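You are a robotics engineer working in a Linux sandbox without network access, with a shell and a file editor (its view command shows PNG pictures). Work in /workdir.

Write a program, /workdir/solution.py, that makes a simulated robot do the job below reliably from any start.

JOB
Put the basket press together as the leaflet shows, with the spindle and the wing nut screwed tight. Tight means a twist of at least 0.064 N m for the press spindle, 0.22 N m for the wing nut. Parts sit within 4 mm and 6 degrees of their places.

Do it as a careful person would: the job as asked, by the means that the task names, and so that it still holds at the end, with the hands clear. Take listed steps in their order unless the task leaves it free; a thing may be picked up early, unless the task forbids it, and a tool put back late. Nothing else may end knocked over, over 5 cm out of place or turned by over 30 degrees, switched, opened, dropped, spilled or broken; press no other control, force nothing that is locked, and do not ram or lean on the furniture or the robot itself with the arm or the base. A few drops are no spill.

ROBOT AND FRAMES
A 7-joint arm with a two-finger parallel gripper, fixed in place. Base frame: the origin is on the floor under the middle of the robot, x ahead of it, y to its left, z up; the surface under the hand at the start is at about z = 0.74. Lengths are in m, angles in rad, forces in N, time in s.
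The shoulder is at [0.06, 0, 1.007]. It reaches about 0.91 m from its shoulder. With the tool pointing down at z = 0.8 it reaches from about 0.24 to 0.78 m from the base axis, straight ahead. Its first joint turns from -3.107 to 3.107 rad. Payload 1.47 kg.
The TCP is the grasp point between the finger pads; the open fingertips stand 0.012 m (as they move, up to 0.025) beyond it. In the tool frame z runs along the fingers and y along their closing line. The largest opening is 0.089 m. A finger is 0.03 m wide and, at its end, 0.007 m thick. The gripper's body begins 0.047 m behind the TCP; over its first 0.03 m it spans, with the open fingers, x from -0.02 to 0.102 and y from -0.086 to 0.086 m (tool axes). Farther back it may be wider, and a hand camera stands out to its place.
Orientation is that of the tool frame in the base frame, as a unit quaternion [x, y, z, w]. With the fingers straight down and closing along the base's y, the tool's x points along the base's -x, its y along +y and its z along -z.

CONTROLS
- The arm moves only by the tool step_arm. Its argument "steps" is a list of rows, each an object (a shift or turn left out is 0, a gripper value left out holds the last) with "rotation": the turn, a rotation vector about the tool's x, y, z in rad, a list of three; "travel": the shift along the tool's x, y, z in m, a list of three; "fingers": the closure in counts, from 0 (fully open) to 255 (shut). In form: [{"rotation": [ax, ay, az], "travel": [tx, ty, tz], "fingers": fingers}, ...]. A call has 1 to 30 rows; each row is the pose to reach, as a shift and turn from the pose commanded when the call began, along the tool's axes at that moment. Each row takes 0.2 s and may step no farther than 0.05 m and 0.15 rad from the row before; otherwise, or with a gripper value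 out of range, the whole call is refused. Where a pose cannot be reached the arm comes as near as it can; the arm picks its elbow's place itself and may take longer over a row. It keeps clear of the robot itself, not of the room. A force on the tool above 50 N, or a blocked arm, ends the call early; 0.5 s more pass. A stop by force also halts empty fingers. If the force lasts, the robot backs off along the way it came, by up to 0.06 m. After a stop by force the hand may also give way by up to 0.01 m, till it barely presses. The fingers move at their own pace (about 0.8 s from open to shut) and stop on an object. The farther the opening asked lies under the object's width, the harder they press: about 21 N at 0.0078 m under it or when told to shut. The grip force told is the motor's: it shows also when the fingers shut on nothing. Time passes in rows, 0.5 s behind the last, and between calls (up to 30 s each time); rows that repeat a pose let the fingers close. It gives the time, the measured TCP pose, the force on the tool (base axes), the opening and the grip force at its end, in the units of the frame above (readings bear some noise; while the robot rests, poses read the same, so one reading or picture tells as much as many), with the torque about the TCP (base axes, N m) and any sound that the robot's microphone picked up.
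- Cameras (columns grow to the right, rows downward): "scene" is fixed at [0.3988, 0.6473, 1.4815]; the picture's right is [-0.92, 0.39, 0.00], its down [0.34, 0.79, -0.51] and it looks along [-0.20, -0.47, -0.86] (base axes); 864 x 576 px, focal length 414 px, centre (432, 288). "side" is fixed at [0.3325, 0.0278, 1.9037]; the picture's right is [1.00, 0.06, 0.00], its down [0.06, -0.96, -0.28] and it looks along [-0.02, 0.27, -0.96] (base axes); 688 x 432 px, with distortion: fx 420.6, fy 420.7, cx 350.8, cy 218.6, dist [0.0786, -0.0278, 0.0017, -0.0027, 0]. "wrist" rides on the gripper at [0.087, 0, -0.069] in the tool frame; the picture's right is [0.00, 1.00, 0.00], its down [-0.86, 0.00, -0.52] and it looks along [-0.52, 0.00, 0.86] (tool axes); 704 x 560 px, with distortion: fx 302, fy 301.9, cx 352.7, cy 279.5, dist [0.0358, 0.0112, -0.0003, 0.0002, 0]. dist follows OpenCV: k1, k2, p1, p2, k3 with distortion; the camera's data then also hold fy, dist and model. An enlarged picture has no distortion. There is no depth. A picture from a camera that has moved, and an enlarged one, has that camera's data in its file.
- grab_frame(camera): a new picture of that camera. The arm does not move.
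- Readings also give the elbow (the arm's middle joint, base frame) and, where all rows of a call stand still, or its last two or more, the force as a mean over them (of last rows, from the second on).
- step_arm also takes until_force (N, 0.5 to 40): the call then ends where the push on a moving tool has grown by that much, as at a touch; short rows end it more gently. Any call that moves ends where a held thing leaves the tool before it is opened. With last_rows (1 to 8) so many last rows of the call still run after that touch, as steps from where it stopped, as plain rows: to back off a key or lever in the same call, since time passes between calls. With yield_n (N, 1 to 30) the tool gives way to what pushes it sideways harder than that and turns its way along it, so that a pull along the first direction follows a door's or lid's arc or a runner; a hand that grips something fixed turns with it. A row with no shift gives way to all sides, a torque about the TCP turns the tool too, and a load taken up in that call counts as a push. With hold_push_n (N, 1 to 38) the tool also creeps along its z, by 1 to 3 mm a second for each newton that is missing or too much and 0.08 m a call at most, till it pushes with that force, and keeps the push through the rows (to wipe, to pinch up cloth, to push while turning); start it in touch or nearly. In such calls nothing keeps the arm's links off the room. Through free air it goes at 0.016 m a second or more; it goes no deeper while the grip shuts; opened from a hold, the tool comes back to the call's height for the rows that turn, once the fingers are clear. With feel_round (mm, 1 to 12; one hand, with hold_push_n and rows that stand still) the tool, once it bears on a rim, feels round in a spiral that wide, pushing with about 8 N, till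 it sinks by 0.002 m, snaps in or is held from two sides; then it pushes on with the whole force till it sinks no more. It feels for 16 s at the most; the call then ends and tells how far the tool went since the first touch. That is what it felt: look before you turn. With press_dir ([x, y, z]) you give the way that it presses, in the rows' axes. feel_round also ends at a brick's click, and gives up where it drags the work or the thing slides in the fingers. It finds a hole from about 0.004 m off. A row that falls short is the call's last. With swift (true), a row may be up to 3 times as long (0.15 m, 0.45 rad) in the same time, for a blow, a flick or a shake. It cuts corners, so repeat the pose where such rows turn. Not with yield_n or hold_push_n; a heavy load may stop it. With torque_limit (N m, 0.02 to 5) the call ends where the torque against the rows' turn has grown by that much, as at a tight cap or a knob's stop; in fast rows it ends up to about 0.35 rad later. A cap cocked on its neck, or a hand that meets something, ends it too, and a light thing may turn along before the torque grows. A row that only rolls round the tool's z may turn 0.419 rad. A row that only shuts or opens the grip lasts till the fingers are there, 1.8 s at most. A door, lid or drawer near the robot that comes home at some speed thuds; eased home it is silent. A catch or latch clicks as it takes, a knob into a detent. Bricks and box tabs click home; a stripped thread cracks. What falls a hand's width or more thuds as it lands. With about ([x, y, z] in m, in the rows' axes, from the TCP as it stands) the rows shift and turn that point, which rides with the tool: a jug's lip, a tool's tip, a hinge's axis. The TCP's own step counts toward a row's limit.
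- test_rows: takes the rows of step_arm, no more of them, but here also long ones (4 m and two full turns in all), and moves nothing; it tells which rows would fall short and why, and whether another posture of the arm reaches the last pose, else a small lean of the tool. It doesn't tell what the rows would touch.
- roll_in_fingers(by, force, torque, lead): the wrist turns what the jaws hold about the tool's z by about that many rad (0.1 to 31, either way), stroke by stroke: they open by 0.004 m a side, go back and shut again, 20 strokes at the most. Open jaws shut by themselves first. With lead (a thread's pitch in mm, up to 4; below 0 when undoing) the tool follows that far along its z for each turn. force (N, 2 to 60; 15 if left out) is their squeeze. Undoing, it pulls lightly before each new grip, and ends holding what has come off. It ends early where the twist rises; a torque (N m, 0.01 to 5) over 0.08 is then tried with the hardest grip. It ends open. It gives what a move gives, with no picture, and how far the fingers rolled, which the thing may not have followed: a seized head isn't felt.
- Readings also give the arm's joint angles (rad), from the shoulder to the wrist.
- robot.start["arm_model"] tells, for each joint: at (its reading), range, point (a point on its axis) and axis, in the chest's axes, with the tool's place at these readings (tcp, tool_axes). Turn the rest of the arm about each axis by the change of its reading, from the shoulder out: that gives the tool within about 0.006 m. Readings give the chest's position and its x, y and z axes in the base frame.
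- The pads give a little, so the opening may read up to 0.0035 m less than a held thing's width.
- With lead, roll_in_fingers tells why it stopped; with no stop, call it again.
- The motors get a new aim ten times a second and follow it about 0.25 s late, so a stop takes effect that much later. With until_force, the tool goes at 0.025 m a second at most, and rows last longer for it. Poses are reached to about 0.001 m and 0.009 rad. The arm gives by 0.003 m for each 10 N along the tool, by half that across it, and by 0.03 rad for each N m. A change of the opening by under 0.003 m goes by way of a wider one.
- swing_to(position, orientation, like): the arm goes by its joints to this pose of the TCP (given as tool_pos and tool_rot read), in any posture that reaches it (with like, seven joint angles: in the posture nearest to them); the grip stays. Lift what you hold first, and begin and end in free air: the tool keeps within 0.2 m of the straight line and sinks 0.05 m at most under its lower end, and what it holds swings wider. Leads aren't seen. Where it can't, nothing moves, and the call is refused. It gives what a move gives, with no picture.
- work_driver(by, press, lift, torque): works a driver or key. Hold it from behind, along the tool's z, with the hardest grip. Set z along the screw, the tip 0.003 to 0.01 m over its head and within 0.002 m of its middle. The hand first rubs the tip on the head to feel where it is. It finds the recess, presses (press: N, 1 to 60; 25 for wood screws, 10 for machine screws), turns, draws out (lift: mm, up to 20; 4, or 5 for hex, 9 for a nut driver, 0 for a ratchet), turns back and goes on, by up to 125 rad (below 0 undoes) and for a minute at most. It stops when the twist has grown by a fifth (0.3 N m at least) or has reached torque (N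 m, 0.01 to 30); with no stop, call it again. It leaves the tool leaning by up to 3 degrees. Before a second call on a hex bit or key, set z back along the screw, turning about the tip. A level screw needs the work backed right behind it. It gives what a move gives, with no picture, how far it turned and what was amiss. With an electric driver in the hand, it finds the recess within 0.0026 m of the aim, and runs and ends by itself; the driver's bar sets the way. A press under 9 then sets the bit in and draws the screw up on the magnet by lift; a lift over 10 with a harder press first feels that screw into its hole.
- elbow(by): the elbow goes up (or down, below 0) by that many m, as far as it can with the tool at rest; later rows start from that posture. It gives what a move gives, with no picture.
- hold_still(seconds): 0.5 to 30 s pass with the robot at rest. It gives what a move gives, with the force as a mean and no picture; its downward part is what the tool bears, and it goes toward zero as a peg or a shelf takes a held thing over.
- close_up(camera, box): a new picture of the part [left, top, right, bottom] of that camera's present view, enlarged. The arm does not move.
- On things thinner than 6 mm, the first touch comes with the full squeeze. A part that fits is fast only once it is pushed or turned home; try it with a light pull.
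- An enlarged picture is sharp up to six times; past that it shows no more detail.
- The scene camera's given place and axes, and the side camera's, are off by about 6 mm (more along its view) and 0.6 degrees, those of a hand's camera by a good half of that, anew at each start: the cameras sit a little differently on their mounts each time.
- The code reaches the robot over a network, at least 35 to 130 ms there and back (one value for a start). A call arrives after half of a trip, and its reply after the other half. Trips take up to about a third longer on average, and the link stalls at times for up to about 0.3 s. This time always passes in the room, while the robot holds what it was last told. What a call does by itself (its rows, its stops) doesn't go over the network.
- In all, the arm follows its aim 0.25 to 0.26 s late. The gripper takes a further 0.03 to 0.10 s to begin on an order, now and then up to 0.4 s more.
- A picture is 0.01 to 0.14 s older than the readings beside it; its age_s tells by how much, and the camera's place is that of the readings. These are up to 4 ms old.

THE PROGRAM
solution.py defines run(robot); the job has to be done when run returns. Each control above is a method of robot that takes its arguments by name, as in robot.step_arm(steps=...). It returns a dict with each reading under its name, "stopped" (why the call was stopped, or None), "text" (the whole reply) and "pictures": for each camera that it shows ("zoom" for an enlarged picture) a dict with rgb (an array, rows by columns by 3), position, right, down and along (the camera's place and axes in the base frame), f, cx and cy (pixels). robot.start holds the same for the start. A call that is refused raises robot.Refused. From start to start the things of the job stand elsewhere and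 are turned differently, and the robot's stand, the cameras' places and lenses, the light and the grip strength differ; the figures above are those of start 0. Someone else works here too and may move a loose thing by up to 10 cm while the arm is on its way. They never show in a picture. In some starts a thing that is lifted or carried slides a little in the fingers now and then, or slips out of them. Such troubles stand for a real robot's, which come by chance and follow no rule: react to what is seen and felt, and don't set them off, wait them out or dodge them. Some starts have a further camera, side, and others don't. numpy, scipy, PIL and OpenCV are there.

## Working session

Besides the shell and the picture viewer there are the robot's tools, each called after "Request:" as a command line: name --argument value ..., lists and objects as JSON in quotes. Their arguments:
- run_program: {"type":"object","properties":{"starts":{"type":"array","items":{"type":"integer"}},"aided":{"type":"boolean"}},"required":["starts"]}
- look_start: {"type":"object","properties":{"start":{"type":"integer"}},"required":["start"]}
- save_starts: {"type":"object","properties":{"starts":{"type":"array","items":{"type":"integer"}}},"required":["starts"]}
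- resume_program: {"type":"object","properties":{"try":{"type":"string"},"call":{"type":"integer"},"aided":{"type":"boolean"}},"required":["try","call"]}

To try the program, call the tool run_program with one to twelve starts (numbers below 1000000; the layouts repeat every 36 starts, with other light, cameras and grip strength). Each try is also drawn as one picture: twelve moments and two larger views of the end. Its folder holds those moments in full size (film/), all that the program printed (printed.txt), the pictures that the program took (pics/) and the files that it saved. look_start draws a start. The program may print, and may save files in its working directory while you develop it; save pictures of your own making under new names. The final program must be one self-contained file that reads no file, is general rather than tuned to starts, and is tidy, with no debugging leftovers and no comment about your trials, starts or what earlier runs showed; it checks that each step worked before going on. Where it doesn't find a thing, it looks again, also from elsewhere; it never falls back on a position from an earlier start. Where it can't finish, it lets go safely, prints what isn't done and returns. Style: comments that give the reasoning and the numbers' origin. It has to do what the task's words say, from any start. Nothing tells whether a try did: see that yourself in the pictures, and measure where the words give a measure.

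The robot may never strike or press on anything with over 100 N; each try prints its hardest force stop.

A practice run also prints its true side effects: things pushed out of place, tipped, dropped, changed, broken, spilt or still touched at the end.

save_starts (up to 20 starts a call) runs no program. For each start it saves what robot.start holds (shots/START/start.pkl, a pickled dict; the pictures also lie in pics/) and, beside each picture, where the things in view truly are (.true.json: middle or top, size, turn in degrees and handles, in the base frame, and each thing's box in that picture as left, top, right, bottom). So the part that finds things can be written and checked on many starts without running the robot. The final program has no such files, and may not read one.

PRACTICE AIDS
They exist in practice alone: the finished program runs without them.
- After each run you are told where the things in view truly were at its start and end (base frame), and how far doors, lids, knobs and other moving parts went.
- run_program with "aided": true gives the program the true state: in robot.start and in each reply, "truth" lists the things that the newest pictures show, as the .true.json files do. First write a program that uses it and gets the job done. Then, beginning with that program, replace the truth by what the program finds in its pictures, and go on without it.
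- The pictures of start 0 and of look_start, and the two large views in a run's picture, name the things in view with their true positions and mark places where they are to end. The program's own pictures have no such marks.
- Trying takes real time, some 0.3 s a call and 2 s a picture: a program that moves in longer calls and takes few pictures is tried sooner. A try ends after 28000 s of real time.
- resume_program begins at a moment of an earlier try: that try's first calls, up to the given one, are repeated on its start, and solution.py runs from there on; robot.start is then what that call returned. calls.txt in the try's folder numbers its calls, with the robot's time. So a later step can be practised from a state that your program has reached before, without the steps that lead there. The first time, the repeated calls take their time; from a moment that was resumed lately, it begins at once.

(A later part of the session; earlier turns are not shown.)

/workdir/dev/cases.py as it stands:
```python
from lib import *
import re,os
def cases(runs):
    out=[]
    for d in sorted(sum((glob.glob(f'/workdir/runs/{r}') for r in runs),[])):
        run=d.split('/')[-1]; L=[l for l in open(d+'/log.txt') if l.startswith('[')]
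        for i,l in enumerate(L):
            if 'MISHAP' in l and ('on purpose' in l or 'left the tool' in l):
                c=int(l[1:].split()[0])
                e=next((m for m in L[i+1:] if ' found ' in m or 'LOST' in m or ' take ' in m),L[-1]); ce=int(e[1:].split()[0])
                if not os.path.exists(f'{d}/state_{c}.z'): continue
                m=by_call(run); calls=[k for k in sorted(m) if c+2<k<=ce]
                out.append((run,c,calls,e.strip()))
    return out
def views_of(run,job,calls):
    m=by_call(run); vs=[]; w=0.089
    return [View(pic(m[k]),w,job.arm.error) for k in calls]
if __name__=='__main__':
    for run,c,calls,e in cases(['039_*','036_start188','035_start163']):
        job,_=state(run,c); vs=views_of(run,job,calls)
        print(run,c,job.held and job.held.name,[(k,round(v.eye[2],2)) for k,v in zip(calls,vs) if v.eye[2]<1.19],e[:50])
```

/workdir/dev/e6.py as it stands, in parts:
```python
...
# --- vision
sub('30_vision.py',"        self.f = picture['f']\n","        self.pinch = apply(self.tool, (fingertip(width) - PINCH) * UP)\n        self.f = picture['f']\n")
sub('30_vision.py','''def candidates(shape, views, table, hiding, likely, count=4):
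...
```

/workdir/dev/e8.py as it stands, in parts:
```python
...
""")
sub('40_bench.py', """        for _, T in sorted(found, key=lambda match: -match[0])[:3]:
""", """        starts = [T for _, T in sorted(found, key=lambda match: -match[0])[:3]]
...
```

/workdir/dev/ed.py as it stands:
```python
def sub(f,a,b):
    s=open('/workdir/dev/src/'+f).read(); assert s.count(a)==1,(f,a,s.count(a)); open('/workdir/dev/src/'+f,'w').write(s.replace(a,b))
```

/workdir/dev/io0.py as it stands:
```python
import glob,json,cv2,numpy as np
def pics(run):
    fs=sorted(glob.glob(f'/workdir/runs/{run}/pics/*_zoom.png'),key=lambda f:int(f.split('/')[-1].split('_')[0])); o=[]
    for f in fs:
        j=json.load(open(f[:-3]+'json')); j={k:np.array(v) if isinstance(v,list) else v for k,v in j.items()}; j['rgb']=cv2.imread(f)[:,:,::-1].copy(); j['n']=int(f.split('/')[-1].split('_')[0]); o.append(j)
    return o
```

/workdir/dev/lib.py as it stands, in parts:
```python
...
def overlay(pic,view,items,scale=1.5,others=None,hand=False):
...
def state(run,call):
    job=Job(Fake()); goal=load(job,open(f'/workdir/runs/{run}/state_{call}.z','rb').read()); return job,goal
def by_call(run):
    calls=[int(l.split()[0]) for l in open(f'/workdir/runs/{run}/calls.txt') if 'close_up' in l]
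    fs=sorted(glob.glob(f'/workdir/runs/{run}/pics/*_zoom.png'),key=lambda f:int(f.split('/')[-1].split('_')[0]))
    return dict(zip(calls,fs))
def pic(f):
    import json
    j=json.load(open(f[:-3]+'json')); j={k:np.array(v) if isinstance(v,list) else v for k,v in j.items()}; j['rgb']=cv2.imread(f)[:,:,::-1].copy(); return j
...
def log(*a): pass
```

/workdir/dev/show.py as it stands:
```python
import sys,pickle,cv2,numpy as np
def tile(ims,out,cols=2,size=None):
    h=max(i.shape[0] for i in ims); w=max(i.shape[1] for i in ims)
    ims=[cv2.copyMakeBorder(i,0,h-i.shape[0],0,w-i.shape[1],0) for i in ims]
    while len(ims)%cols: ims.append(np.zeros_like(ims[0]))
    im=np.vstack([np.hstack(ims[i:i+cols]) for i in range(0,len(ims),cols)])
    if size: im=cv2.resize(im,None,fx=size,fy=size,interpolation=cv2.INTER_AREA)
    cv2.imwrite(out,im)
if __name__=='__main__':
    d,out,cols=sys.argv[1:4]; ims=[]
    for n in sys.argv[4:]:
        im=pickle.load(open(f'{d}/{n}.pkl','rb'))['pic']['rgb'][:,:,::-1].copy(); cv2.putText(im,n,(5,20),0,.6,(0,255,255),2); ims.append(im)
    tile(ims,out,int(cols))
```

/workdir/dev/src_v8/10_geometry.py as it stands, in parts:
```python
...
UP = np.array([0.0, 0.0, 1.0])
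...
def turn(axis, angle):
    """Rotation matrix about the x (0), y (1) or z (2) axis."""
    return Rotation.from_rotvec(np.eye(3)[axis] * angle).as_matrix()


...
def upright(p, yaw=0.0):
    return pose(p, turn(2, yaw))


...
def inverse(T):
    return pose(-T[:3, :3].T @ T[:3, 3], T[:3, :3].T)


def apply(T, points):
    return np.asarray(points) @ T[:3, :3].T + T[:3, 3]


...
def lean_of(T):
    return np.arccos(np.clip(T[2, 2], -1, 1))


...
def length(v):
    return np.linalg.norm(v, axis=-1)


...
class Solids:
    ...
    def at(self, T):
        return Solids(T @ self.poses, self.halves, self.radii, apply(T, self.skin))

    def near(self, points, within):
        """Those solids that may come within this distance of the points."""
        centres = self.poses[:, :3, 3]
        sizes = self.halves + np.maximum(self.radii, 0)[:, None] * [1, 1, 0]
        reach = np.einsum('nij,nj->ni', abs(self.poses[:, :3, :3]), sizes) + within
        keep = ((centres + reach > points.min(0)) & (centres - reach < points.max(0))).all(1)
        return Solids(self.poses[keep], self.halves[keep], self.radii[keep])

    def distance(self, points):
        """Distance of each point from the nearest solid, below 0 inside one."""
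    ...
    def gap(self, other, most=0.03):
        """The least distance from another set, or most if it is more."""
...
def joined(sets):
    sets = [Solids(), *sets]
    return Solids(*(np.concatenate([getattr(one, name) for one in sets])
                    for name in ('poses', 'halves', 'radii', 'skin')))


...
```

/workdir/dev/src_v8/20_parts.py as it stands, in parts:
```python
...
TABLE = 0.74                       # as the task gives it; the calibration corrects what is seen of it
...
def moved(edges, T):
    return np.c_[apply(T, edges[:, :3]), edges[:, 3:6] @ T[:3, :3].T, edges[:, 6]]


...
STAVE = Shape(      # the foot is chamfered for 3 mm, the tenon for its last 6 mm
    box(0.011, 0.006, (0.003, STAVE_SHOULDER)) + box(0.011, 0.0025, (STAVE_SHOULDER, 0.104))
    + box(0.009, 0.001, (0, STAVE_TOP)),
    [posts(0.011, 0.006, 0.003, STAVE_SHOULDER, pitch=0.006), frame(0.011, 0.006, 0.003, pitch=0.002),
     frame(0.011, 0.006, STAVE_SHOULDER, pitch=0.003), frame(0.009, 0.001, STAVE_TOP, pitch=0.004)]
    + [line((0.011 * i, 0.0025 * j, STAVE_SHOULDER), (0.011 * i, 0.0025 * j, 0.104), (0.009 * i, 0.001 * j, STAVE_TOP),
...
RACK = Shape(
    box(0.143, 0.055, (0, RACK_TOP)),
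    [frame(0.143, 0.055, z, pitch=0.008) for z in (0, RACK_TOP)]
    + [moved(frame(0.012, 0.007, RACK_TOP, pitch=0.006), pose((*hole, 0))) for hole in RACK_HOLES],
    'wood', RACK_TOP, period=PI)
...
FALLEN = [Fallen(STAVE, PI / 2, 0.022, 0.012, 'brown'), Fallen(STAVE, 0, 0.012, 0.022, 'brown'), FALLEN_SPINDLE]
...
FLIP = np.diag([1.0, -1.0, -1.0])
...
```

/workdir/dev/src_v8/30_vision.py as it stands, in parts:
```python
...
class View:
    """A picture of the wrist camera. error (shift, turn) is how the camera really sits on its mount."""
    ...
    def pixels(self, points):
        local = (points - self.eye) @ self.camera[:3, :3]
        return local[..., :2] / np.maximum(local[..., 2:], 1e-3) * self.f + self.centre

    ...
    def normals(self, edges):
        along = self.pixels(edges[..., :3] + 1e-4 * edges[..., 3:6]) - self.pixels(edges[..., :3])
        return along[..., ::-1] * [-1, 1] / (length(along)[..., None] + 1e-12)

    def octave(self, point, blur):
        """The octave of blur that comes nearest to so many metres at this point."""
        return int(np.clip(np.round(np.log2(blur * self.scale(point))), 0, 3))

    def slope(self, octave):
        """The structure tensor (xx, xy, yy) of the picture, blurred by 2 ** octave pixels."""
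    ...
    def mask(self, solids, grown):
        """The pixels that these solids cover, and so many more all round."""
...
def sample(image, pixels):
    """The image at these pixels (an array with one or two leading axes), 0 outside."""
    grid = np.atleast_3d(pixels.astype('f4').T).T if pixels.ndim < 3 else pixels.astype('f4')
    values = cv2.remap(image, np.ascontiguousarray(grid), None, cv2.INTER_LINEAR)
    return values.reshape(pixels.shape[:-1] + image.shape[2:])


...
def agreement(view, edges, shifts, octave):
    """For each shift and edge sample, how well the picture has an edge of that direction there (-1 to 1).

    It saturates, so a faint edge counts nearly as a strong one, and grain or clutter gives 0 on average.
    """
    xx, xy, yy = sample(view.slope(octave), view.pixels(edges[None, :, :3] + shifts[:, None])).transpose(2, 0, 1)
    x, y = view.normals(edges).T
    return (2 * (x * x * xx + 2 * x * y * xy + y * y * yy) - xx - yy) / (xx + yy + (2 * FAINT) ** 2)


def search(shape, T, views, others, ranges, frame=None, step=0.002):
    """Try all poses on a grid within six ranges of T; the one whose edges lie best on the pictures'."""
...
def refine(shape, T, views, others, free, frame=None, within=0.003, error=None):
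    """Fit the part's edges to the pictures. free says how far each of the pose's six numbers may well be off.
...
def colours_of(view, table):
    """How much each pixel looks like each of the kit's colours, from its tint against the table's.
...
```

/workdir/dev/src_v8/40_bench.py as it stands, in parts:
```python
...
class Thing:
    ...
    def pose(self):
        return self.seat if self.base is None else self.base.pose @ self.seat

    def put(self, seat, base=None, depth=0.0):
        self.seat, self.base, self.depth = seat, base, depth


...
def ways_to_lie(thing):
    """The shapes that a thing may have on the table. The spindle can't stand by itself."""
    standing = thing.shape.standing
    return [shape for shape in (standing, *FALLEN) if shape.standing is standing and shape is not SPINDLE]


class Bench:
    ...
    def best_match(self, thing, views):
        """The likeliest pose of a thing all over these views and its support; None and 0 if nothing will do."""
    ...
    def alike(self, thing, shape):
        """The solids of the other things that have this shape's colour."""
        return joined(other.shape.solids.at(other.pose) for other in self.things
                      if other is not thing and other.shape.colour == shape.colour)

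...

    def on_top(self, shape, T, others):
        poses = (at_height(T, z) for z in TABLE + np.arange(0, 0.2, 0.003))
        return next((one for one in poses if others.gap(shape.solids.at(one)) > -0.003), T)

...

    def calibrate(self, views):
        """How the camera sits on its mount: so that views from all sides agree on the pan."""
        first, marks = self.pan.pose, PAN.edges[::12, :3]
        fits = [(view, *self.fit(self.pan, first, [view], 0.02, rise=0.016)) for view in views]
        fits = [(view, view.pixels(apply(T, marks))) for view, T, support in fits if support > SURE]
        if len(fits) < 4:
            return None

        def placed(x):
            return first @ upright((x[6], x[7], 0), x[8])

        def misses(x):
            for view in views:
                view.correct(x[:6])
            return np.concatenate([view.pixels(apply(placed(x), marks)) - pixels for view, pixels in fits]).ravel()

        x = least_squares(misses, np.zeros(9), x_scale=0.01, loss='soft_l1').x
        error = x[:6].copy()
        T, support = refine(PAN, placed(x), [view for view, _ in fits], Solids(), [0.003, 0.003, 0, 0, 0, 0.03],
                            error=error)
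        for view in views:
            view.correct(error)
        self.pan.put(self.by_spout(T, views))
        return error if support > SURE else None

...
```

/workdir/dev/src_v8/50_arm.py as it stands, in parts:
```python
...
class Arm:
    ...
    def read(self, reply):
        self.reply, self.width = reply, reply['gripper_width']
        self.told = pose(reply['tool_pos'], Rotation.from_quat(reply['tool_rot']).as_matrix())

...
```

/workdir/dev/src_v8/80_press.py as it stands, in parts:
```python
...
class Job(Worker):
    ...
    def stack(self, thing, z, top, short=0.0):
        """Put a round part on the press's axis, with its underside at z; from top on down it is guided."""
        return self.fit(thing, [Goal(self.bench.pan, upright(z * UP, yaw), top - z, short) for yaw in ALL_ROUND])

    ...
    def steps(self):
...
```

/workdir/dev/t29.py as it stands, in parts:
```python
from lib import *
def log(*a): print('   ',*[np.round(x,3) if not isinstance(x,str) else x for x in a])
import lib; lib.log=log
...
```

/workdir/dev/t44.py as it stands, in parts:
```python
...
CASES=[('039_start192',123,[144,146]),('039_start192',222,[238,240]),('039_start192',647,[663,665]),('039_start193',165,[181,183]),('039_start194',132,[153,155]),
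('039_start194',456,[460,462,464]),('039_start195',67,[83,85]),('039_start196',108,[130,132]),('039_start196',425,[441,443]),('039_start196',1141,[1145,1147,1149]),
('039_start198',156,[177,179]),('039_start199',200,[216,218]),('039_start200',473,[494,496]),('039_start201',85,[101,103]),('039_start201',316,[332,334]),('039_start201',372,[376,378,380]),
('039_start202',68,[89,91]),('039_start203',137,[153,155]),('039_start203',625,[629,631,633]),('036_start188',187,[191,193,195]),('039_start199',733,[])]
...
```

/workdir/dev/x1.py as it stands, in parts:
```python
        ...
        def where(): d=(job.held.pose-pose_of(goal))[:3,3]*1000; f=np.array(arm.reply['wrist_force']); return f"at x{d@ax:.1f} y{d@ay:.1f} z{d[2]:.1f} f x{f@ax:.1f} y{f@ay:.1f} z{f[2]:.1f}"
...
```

View /workdir/dev/a.jpg

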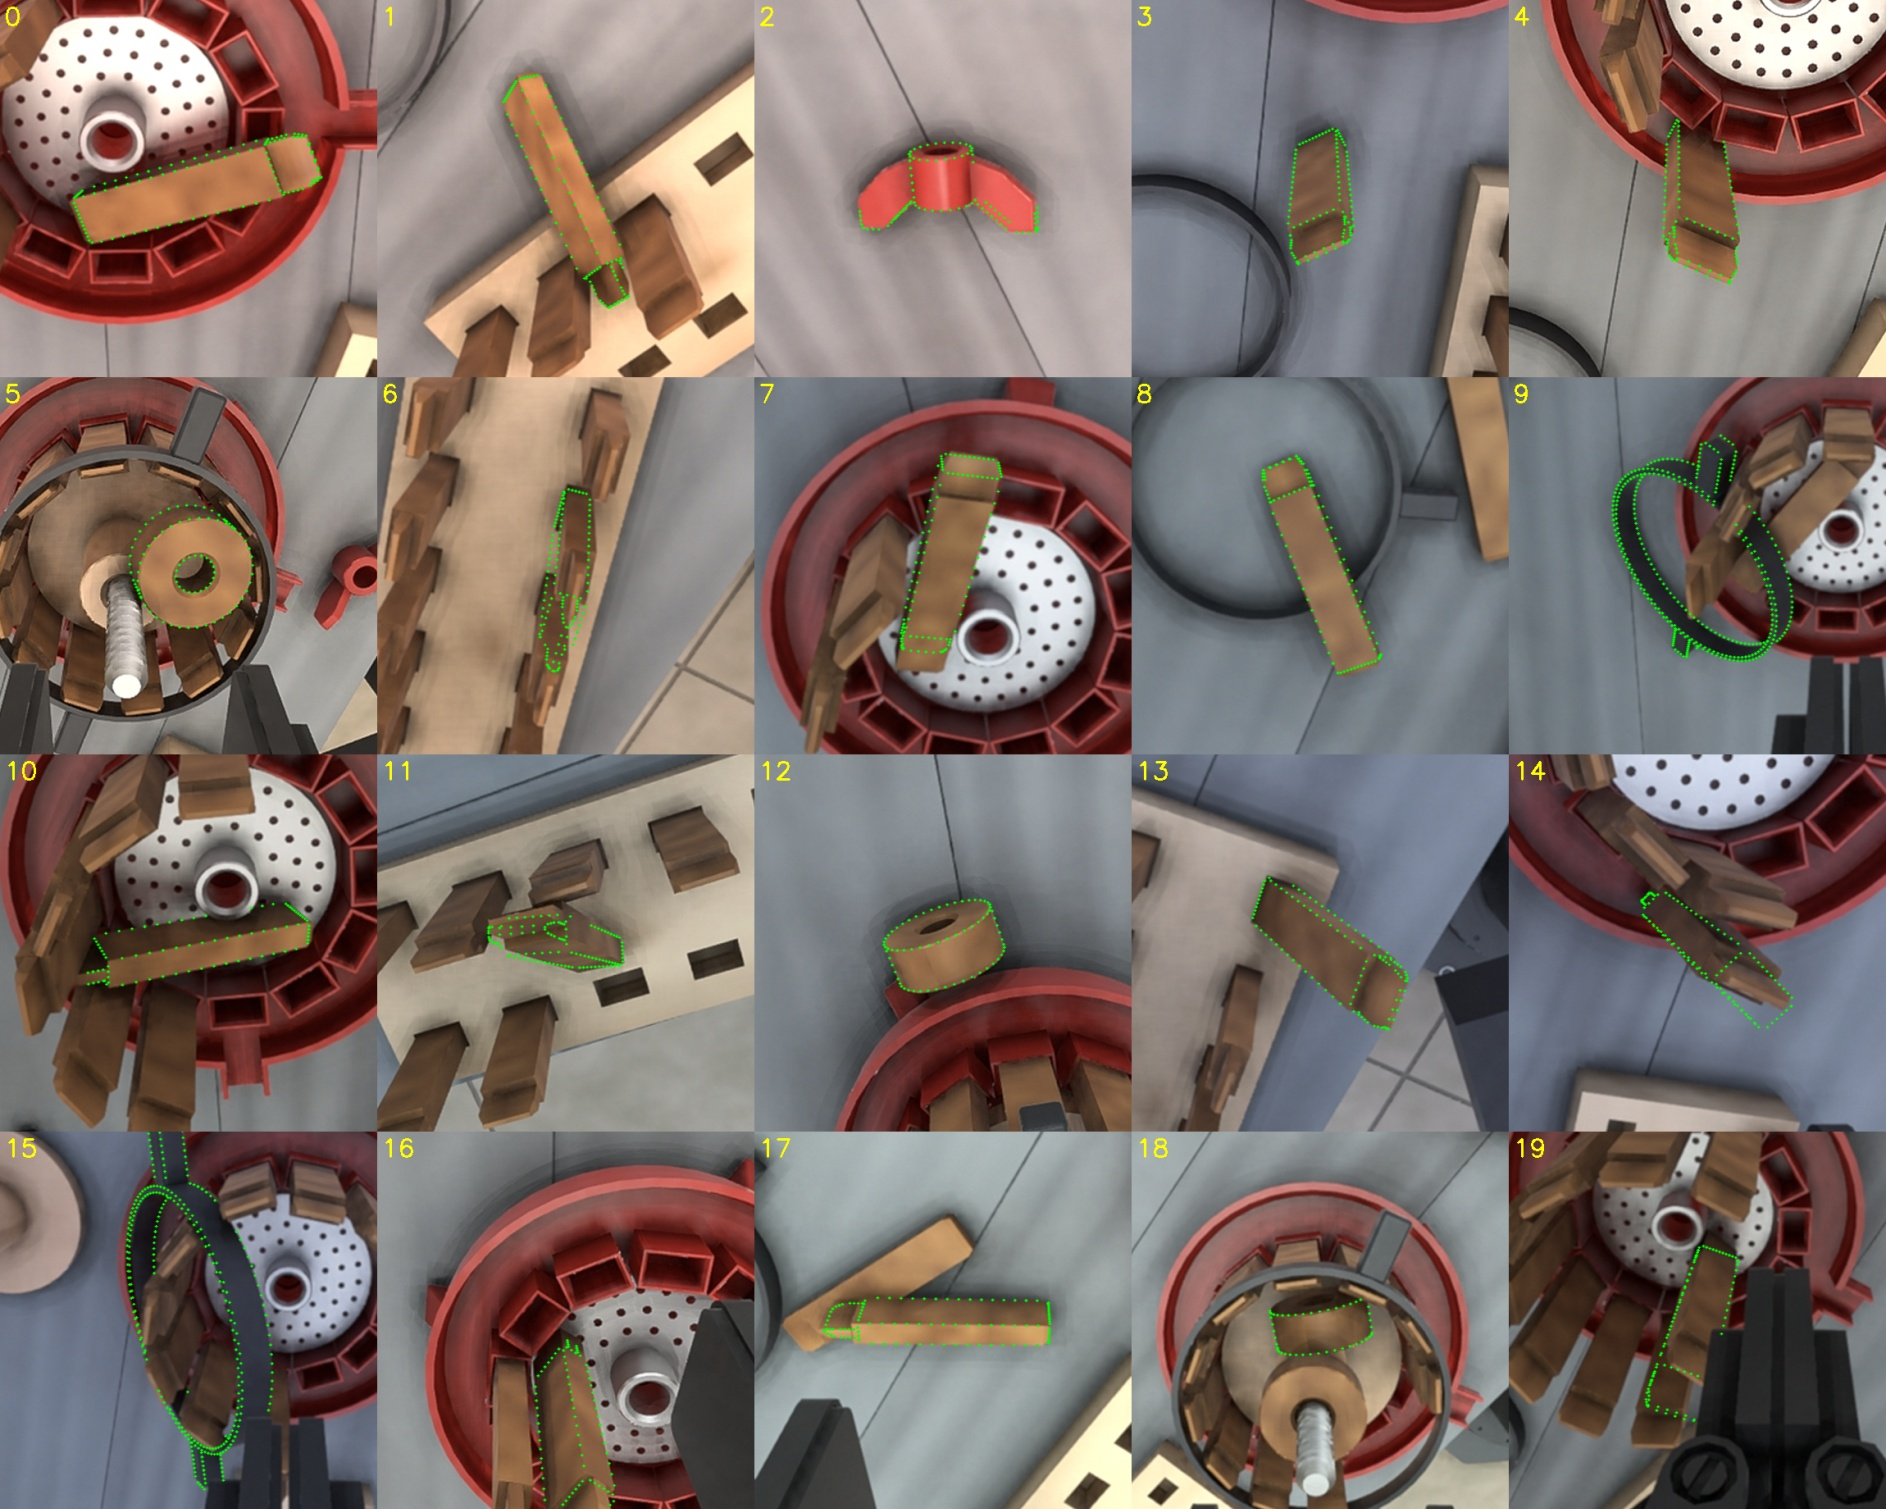

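```bash
cd /workdir/dev; cat > e10.py <<'E'
from ed import sub
import re
# ---- vision
sub('30_vision.py','''    xx, xy, yy = sample(view.slope(octave), view.pixels(edges[None, :, :3] + shifts[:, None])).transpose(2, 0, 1)
    x, y = view.normals(edges).T
''','''    xx, xy, yy = sample(view.slope(octave), view.pixels(edges[..., :3] + shifts[:, None])).transpose(2, 0, 1)
    x, y = np.moveaxis(view.normals(edges), -1, 0)
''')
open('src/30_vision.py','a').write('''

GRAIN = 0.004      # of the voxels in which a fallen part is looked for


def guesses(shape, views, voxels, stain):
    """Poses in any attitude at which a part fills the stained voxels and has its edges on the pictures'.

    Many are drawn at random; ever fewer of the best are then bettered in ever smaller random steps.
    Returns the best that differ, as (score, pose).
    """
    random, middle = np.random.default_rng(0), pose(shape.height / 2 * UP)
    body = random.uniform(shape.solids.skin.min(0), shape.solids.skin.max(0), (5000, 3))
    body = apply(inverse(middle), body[shape.solids.distance(body) < 0][:48])
    edges = moved(random.permutation(shape.edges)[:100], inverse(middle))
    levers = np.array([length(np.cross(axis, body)).max() for axis in np.eye(3)])

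    def scores(R, p, blur):
        R, p = R.transpose(0, 2, 1), p[:, None]
        score = map_coordinates(stain, ((body @ R + p - voxels[0, 0, 0]) / GRAIN).T, order=1, cval=-2).mean(0)
        for view in views if blur else []:
            posed = np.dstack([edges[:, :3] @ R + p, edges[:, 3:6] @ R])
            score += agreement(view, posed, np.zeros((1, 3)), view.octave(p[0, 0], blur)).mean(1) / len(views)
        return score

    weights = np.maximum(stain.ravel(), 0.001) ** 3
    R = Rotation.from_quat(random.normal(size=(100000, 4))).as_matrix()
    p = random.choice(voxels.reshape(-1, 3), len(R), p=weights / weights.sum())
    p -= np.einsum('nij,nj->ni', R, random.choice(body, len(R)))
    best = scores(R, p, 0)
    for count, step, blur in (5000, 0.006, 0), (2500, 0.004, 0.003), (800, 0.002, 0.0015), (250, 0.001, 0.001):
        keep = np.argsort(-best)[:count]
        R, p, best = R[keep], p[keep], scores(R[keep], p[keep], blur)
        for _ in range(30):
            turns, shifts = step * random.uniform(0, 1.4, (count, 1)) * random.normal(size=(2, count, 3))
            turned = R @ Rotation.from_rotvec(turns / levers).as_matrix()
            score = scores(turned, p + shifts, blur)
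            better = score > best
            R[better], p[better], best[better] = turned[better], (p + shifts)[better], score[better]
    found, telling = [], slice(0 if shape.period else 2, 3)        # the axes that tell two attitudes apart
    for k in np.argsort(-best):
        if all(length(p[k] - p[i]) > 0.005 or abs(np.diag(R[k].T @ R[i]))[telling].min() < 0.96 for i in found):
            found.append(k)
    return [(best[k], pose(p[k], R[k]) @ inverse(middle)) for k in found[:8]]
''')
# ---- bench
s=open('src/40_bench.py').read()
a=s.index('    def on_top('); b=s.index('    def calibrate(')
s=s[:a]+'''    def stain(self, thing, views, point):
        """Voxels round a point, and how well the thing's colour bears out that it is there: 1, 0 for unseen, -2 for no."""
        shape, across = thing.shape.standing, np.arange(-0.14, 0.14, GRAIN)
        voxels = np.stack(np.meshgrid(point[0] + across, point[1] + across, TABLE + 0.12 + across, indexing='ij'), -1)
        slabs, stain = voxels.reshape(len(voxels), -1, 3), 0
        for view in views:
            colours = colours_of(view, self.tint)
            seen = colours['seen'] * ~view.mask(self.alike(thing, shape), 2)
            stain += sample((3 * colours[shape.colour] - 2) * seen, view.pixels(slabs)) / len(views)
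        # It can't be in another thing, unless in a hole of the rack.
        for solids, value in (self.solids(thing), -2), (RACK.solids.at(self.rack.pose), 0):
            stain[np.array([solids.near(slab, 0).distance(slab) for slab in slabs]) < -0.001] = value
        return voxels, np.where(slabs[..., 2] < TABLE - 0.001, -2, stain).reshape(voxels.shape[:3])

    def best_anyhow(self, thing, views, point):
        """Like best_match, for a part in any attitude that these views show from near, round this point."""
        shape, others, best, most = thing.shape.standing, self.solids(thing), (None, 0), -np.inf
        for score, guess in guesses(shape, views, *self.stain(thing, views, point)):
            for T in guess, guess @ pose(shape.height * UP, FLIP):         # colour hardly tells its ends apart
                T = search(shape, T, views, others, [0, 0, 0.012, 0, 0, 0], T, 0.001)
                T, support = refine(shape, T, views, others, [0.003] * 3 + [0.1, 0.1, 0.1 * bool(shape.period)],
                                    T @ pose(shape.height / 2 * UP))
                solids = shape.solids.at(T)
                rests = min(others.gap(solids), solids.skin[:, 2].min() - TABLE) < 0.006
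                log('anyhow', support, score, rests, T[:3, 3], np.degrees(lean_of(T))) if support > 0.4 else None  #dev
                if rests and support > shape.sure and support + score > most:
                    best, most = (T, support), support + score
        return best

    def spot(self, thing, views, point=None):
        """Look for a thing on the table, standing or fallen, and round point for one that lies anyhow.

        Sets its shape and pose and tells whether it was found.
        """
        before, matches = thing.shape, []
        for shape in ways_to_lie(thing):
            thing.shape = shape
            matches.append((shape, *self.best_match(thing, views)))
        shape, T, support = max(matches, key=lambda match: match[2])
        if point is not None:
            anyhow = self.best_anyhow(thing, views, point)
            if anyhow[1] > support + 0.06:
                shape, (T, support) = shape.standing, anyhow
        thing.shape = shape if support else before
        if support:
            thing.put(T)
        return support > 0

'''+s[b:]
open('src/40_bench.py','w').write(s)
sub('40_bench.py','''        """The solids of the other things that have this shape's colour."""
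        return joined(other.shape.solids.at(other.pose) for other in self.things
                      if other is not thing and other.shape.colour == shape.colour)''','''        """The solids of the other things that have this shape's colour; brown is a kind of wood."""
        return joined(other.shape.solids.at(other.pose) for other in self.things if other is not thing
                      and shape.colour in (other.shape.colour, other.shape.colour.replace('brown', 'wood')))''')
E
python3 e10.py; cat > t45.py <<'E'
from cases import *
from t44 import CASES
def mid(vs):
    ds=[(lambda r:r/length(r))(v.camera[:3,:3]@np.r_[(v.size/2-v.centre)/v.f,1]) for v in vs]
    return np.linalg.solve(sum(np.eye(3)-np.outer(d,d) for d in ds),sum((np.eye(3)-np.outer(d,d))@v.eye for v,d in zip(vs,ds)))
import lib
ims=[]; out={}
for k in [int(a) for a in sys.argv[1:]] or range(20):
    run,c,calls=CASES[k]
    job,_=state(run,c); b=job.bench; thing=job.held; thing.put(upright((5,5,TABLE))); m=by_call(run)
    width=0.089 if calls[0]>c+12 else max(0,job.grip.width-0.012)
    ps=[pic(m[j]) for j in calls]; vs=[lib.View(p,width,job.arm.error) for p in ps]
    t0=time.time(); T,sup=b.best_anyhow(thing,vs,mid(vs[-2:])); shape=thing.shape.standing
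    print(k,run,thing.name,f't {time.time()-t0:.0f} {sup:.2f}',None if T is None else (T[:3,3].round(3),np.degrees(lean_of(T)).round()),flush=True)
    if T is None: continue
    out[k]=T
    im=overlay(ps[-1],vs[-1],[(shape,T)],1.5,b.solids(thing)); u=(vs[-1].pixels(apply(T,shape.height/2*UP))*1.5).astype(int); u=np.clip(u,230,[1056-230,840-230])
    im=im[u[1]-230:u[1]+230,u[0]-230:u[0]+230].copy(); cv2.putText(im,str(k),(5,30),0,1,(0,255,255),2); ims.append(im)
tile(ims,'a.jpg',5,0.6)
if len(sys.argv)<2: pickle.dump(out,open('anyhow.pkl','wb'))
E
python3 t45.py
```

```text
0 039_start192 stave t 6 0.77 (array([0.511, 0.313, 0.795]), np.float64(76.0))
1 039_start192 stave t 6 0.75 (array([0.315, 0.457, 0.75 ]), np.float64(62.0))
2 039_start192 wing nut t 5 0.75 (array([0.602, 0.015, 0.755]), np.float64(91.0))
3 039_start193 stave t 6 0.71 (array([ 0.499, -0.055,  0.741]), np.float64(0.0))
4 039_start194 stave t 6 0.71 (array([0.459, 0.328, 0.785]), np.float64(0.0))
5 039_start194 block t 8 0.84 (array([0.5  , 0.224, 0.882]), np.float64(8.0))
6 039_start195 stave t 6 0.65 (array([0.304, 0.398, 0.843]), np.float64(178.0))
7 039_start196 stave t 5 0.00 None
8 039_start196 stave t 5 0.70 (array([0.524, 0.083, 0.771]), np.float64(105.0))
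9 039_start196 hoop t 9 0.77 (array([ 0.611, -0.201,  0.8  ]), np.float64(145.0))
10 039_start198 stave t 6 0.75 (array([0.518, 0.238, 0.796]), np.float64(66.0))
11 039_start199 stave t 5 0.51 (array([0.36 , 0.437, 0.777]), np.float64(25.0))
12 039_start200 block t 5 0.67 (array([0.644, 0.195, 0.769]), np.float64(95.0))
13 039_start201 stave t 6 0.72 (array([0.268, 0.284, 0.763]), np.float64(26.0))
14 039_start201 stave t 6 0.00 None
15 039_start201 hoop t 9 0.66 (array([0.501, 0.258, 0.854]), np.float64(124.0))
16 039_start202 stave t 6 0.00 None
17 039_start203 stave t 5 0.68 (array([0.579, 0.199, 0.752]), np.float64(82.0))
18 039_start203 block t 7 0.68 (array([0.526, 0.012, 0.851]), np.float64(87.0))
19 036_start188 stave t 8 0.60 (array([0.537, 0.022, 0.788]), np.float64(0.0))
```

View /workdir/dev/a.jpg

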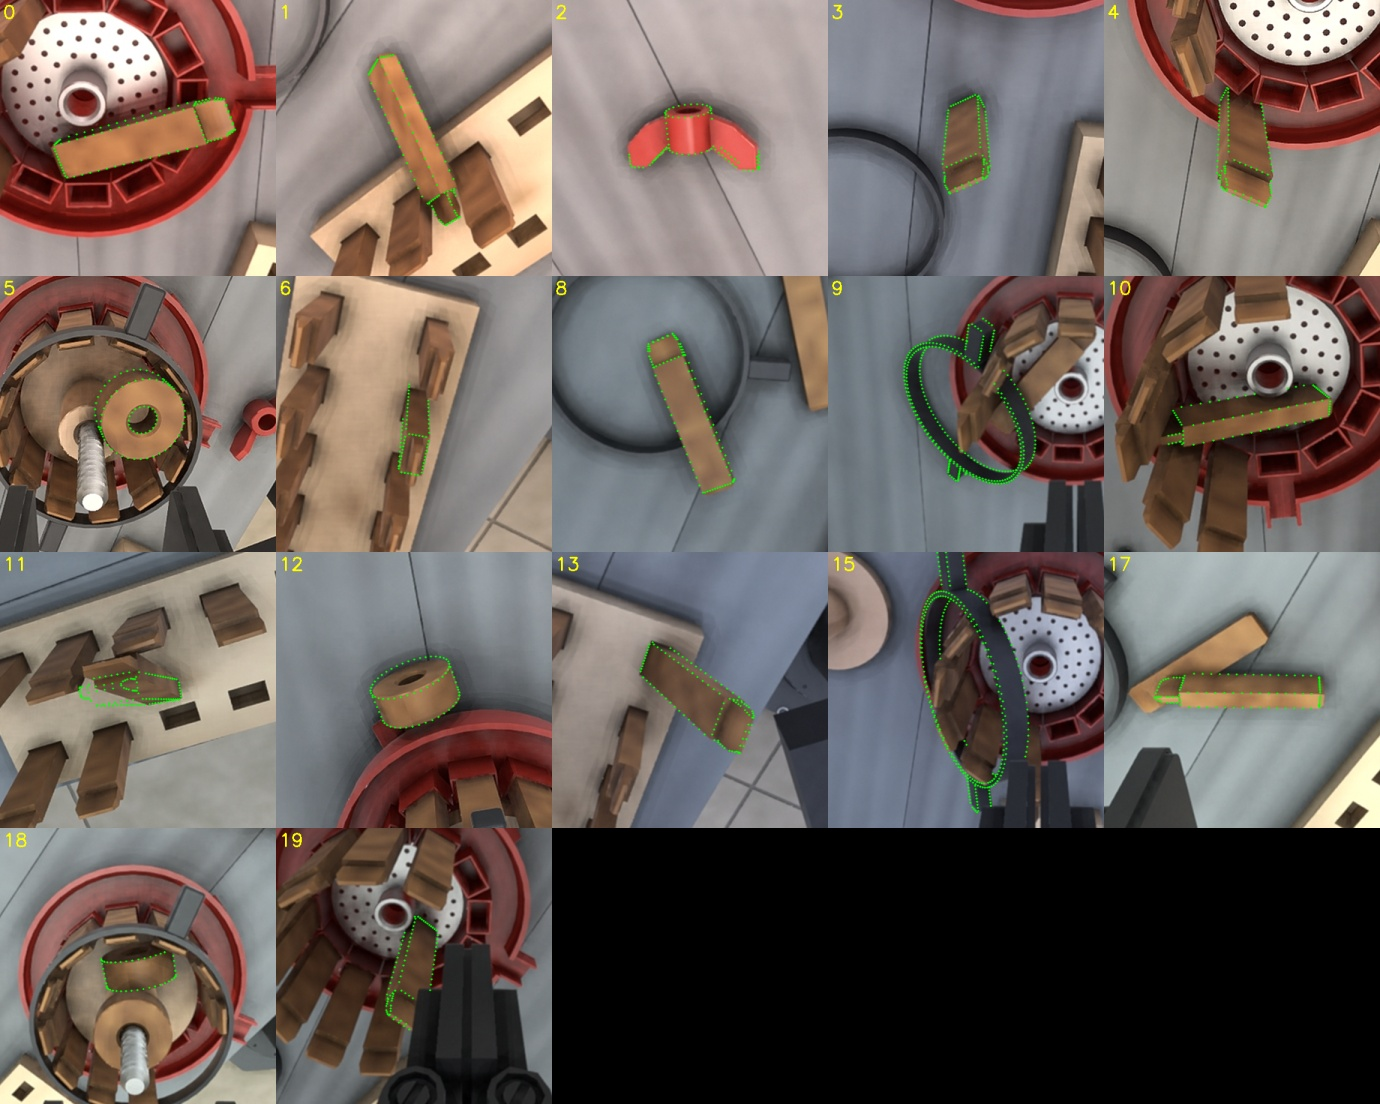

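```bash
cd /workdir/dev; sed -i 's/if not isinstance(x,str) else x/if not isinstance(x,(str,bool,np.bool_)) else x/' t45.py; V=1 python3 t45.py 7 11 12 14 15 16
```

```text
anyhow 0.503 1.308 True [ 0.536 -0.289  0.884] 149.282
anyhow 0.45 1.244 True [ 0.534 -0.288  0.884] 149.195
7 039_start196 stave t 13 0.50 (array([ 0.536, -0.289,  0.884]), np.float64(149.0))
anyhow 0.442 1.115 True [0.359 0.434 0.763] 23.042
anyhow 0.449 1.115 True [0.405 0.445 0.859] 151.229
anyhow 0.686 1.088 True [0.358 0.437 0.772] 29.829
anyhow 0.448 1.088 True [0.405 0.445 0.862] 151.941
anyhow 0.48 1.07 True [0.405 0.444 0.859] 150.232
anyhow 0.462 1.07 True [0.357 0.437 0.764] 24.72
anyhow 0.667 1.035 True [0.359 0.437 0.774] 30.22
anyhow 0.694 0.951 True [0.358 0.437 0.773] 30.246
11 039_start199 stave t 10 0.69 (array([0.358, 0.437, 0.772]), np.float64(30.0))
anyhow 0.797 1.315 True [0.642 0.196 0.767] 90.29
anyhow 0.796 1.315 True [0.624 0.209 0.767] 89.698
anyhow 0.798 1.288 True [0.642 0.196 0.767] 90.183
anyhow 0.797 1.288 True [0.624 0.209 0.767] 89.777
12 039_start200 block t 6 0.80 (array([0.642, 0.196, 0.767]), np.float64(90.0))
anyhow 0.502 0.838 True [0.269 0.274 0.766] 4.625
anyhow 0.426 0.838 True [0.269 0.282 0.872] 175.455
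anyhow 0.425 0.776 True [0.264 0.263 0.762] 11.471
anyhow 0.465 0.759 True [0.269 0.273 0.765] 5.239
anyhow 0.429 0.759 True [0.269 0.282 0.874] 175.606
anyhow 0.421 0.718 True [0.269 0.282 0.872] 175.131
anyhow 0.427 0.718 True [0.264 0.263 0.762] 11.751
anyhow 0.402 0.707 True [0.271 0.287 0.871] 172.637
anyhow 0.405 0.704 True [0.269 0.273 0.766] 13.42
anyhow 0.424 0.691 True [0.269 0.282 0.872] 175.957
14 039_start201 stave t 11 0.50 (array([0.269, 0.274, 0.766]), np.float64(5.0))
anyhow 0.765 0.378 True [0.5   0.256 0.852] 122.808
anyhow 0.765 0.378 True [0.494 0.245 0.844] 57.198
anyhow 0.493 0.025 True [0.498 0.253 0.853] 132.294
anyhow 0.49 0.025 True [0.492 0.243 0.842] 47.793
15 039_start201 hoop t 26 0.76 (array([0.494, 0.245, 0.844]), np.float64(57.0))
anyhow 0.644 0.81 True [0.623 0.342 0.788] 0.213
anyhow 0.462 0.81 True [0.624 0.341 0.89 ] 175.314
anyhow 0.568 0.79 True [0.622 0.342 0.885] 179.686
anyhow 0.647 0.79 True [0.623 0.342 0.788] 0.161
anyhow 0.507 0.777 True [0.625 0.34  0.791] 2.203
anyhow 0.489 0.774 True [0.625 0.341 0.893] 176.634
anyhow 0.572 0.762 True [0.622 0.342 0.885] 179.685
anyhow 0.438 0.762 True [0.62  0.34  0.789] 1.056
anyhow 0.426 0.747 True [0.613 0.347 0.78 ] 9.642
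16 039_start202 stave t 12 0.64 (array([0.623, 0.342, 0.788]), np.float64(0.0))
```

```bash
cd /workdir/dev; cat > t46.py <<'E'
from cases import *
from t44 import CASES
from lib import *
run,c,calls=CASES[7]
job,_=state(run,c); b=job.bench; thing=job.held; thing.put(upright((5,5,TABLE))); m=by_call(run)
ps=[pic(m[j]) for j in calls+[115,117]]; vs=[View(p,0.089,job.arm.error) for p in ps]
T=pose((0.531,-0.277,0.802),turn(2,1.12)@Rotation.from_rotvec(np.radians([-6.5,13.1,0])).as_matrix())@FALLEN[0].rest
ims=[overlay(p,v,[(STAVE,T)],1,b.solids(thing)) for p,v in zip(ps,vs)]
vox,st=b.stain(thing,vs[:2],T[:3,3])
pts=apply(T,np.outer(np.linspace(0.005,0.105,11),UP)); print(map_coordinates(st,((pts-vox[0,0,0])/GRAIN).T,order=1))
for s,G in guesses(STAVE,vs[:2],vox,st): print(round(s,2),G[:3,3],np.degrees(lean_of(G)))
print(T[:3,3],np.degrees(lean_of(T)))
tile(ims,'a.jpg',2,1)
E
python3 t46.py
```

```text
[1. 1. 1. 1. 1. 1. 1. 1. 1. 1. 1.]
1.32 [ 0.534 -0.288  0.883] 159.5451446537269
1.32 [ 0.533 -0.291  0.879] 149.61749466469453
1.31 [ 0.528 -0.297  0.871] 144.9276314575231
1.26 [ 0.551 -0.238  0.79 ] 30.609783280204468
1.26 [ 0.515 -0.311  0.852] 123.04735513233635
1.25 [ 0.549 -0.237  0.785] 34.605300822112824
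1.24 [ 0.534 -0.29   0.884] 161.576374527738
1.24 [ 0.548 -0.234  0.784] 36.04792883253254
[ 0.555 -0.228  0.795] 76.92867979845248
```

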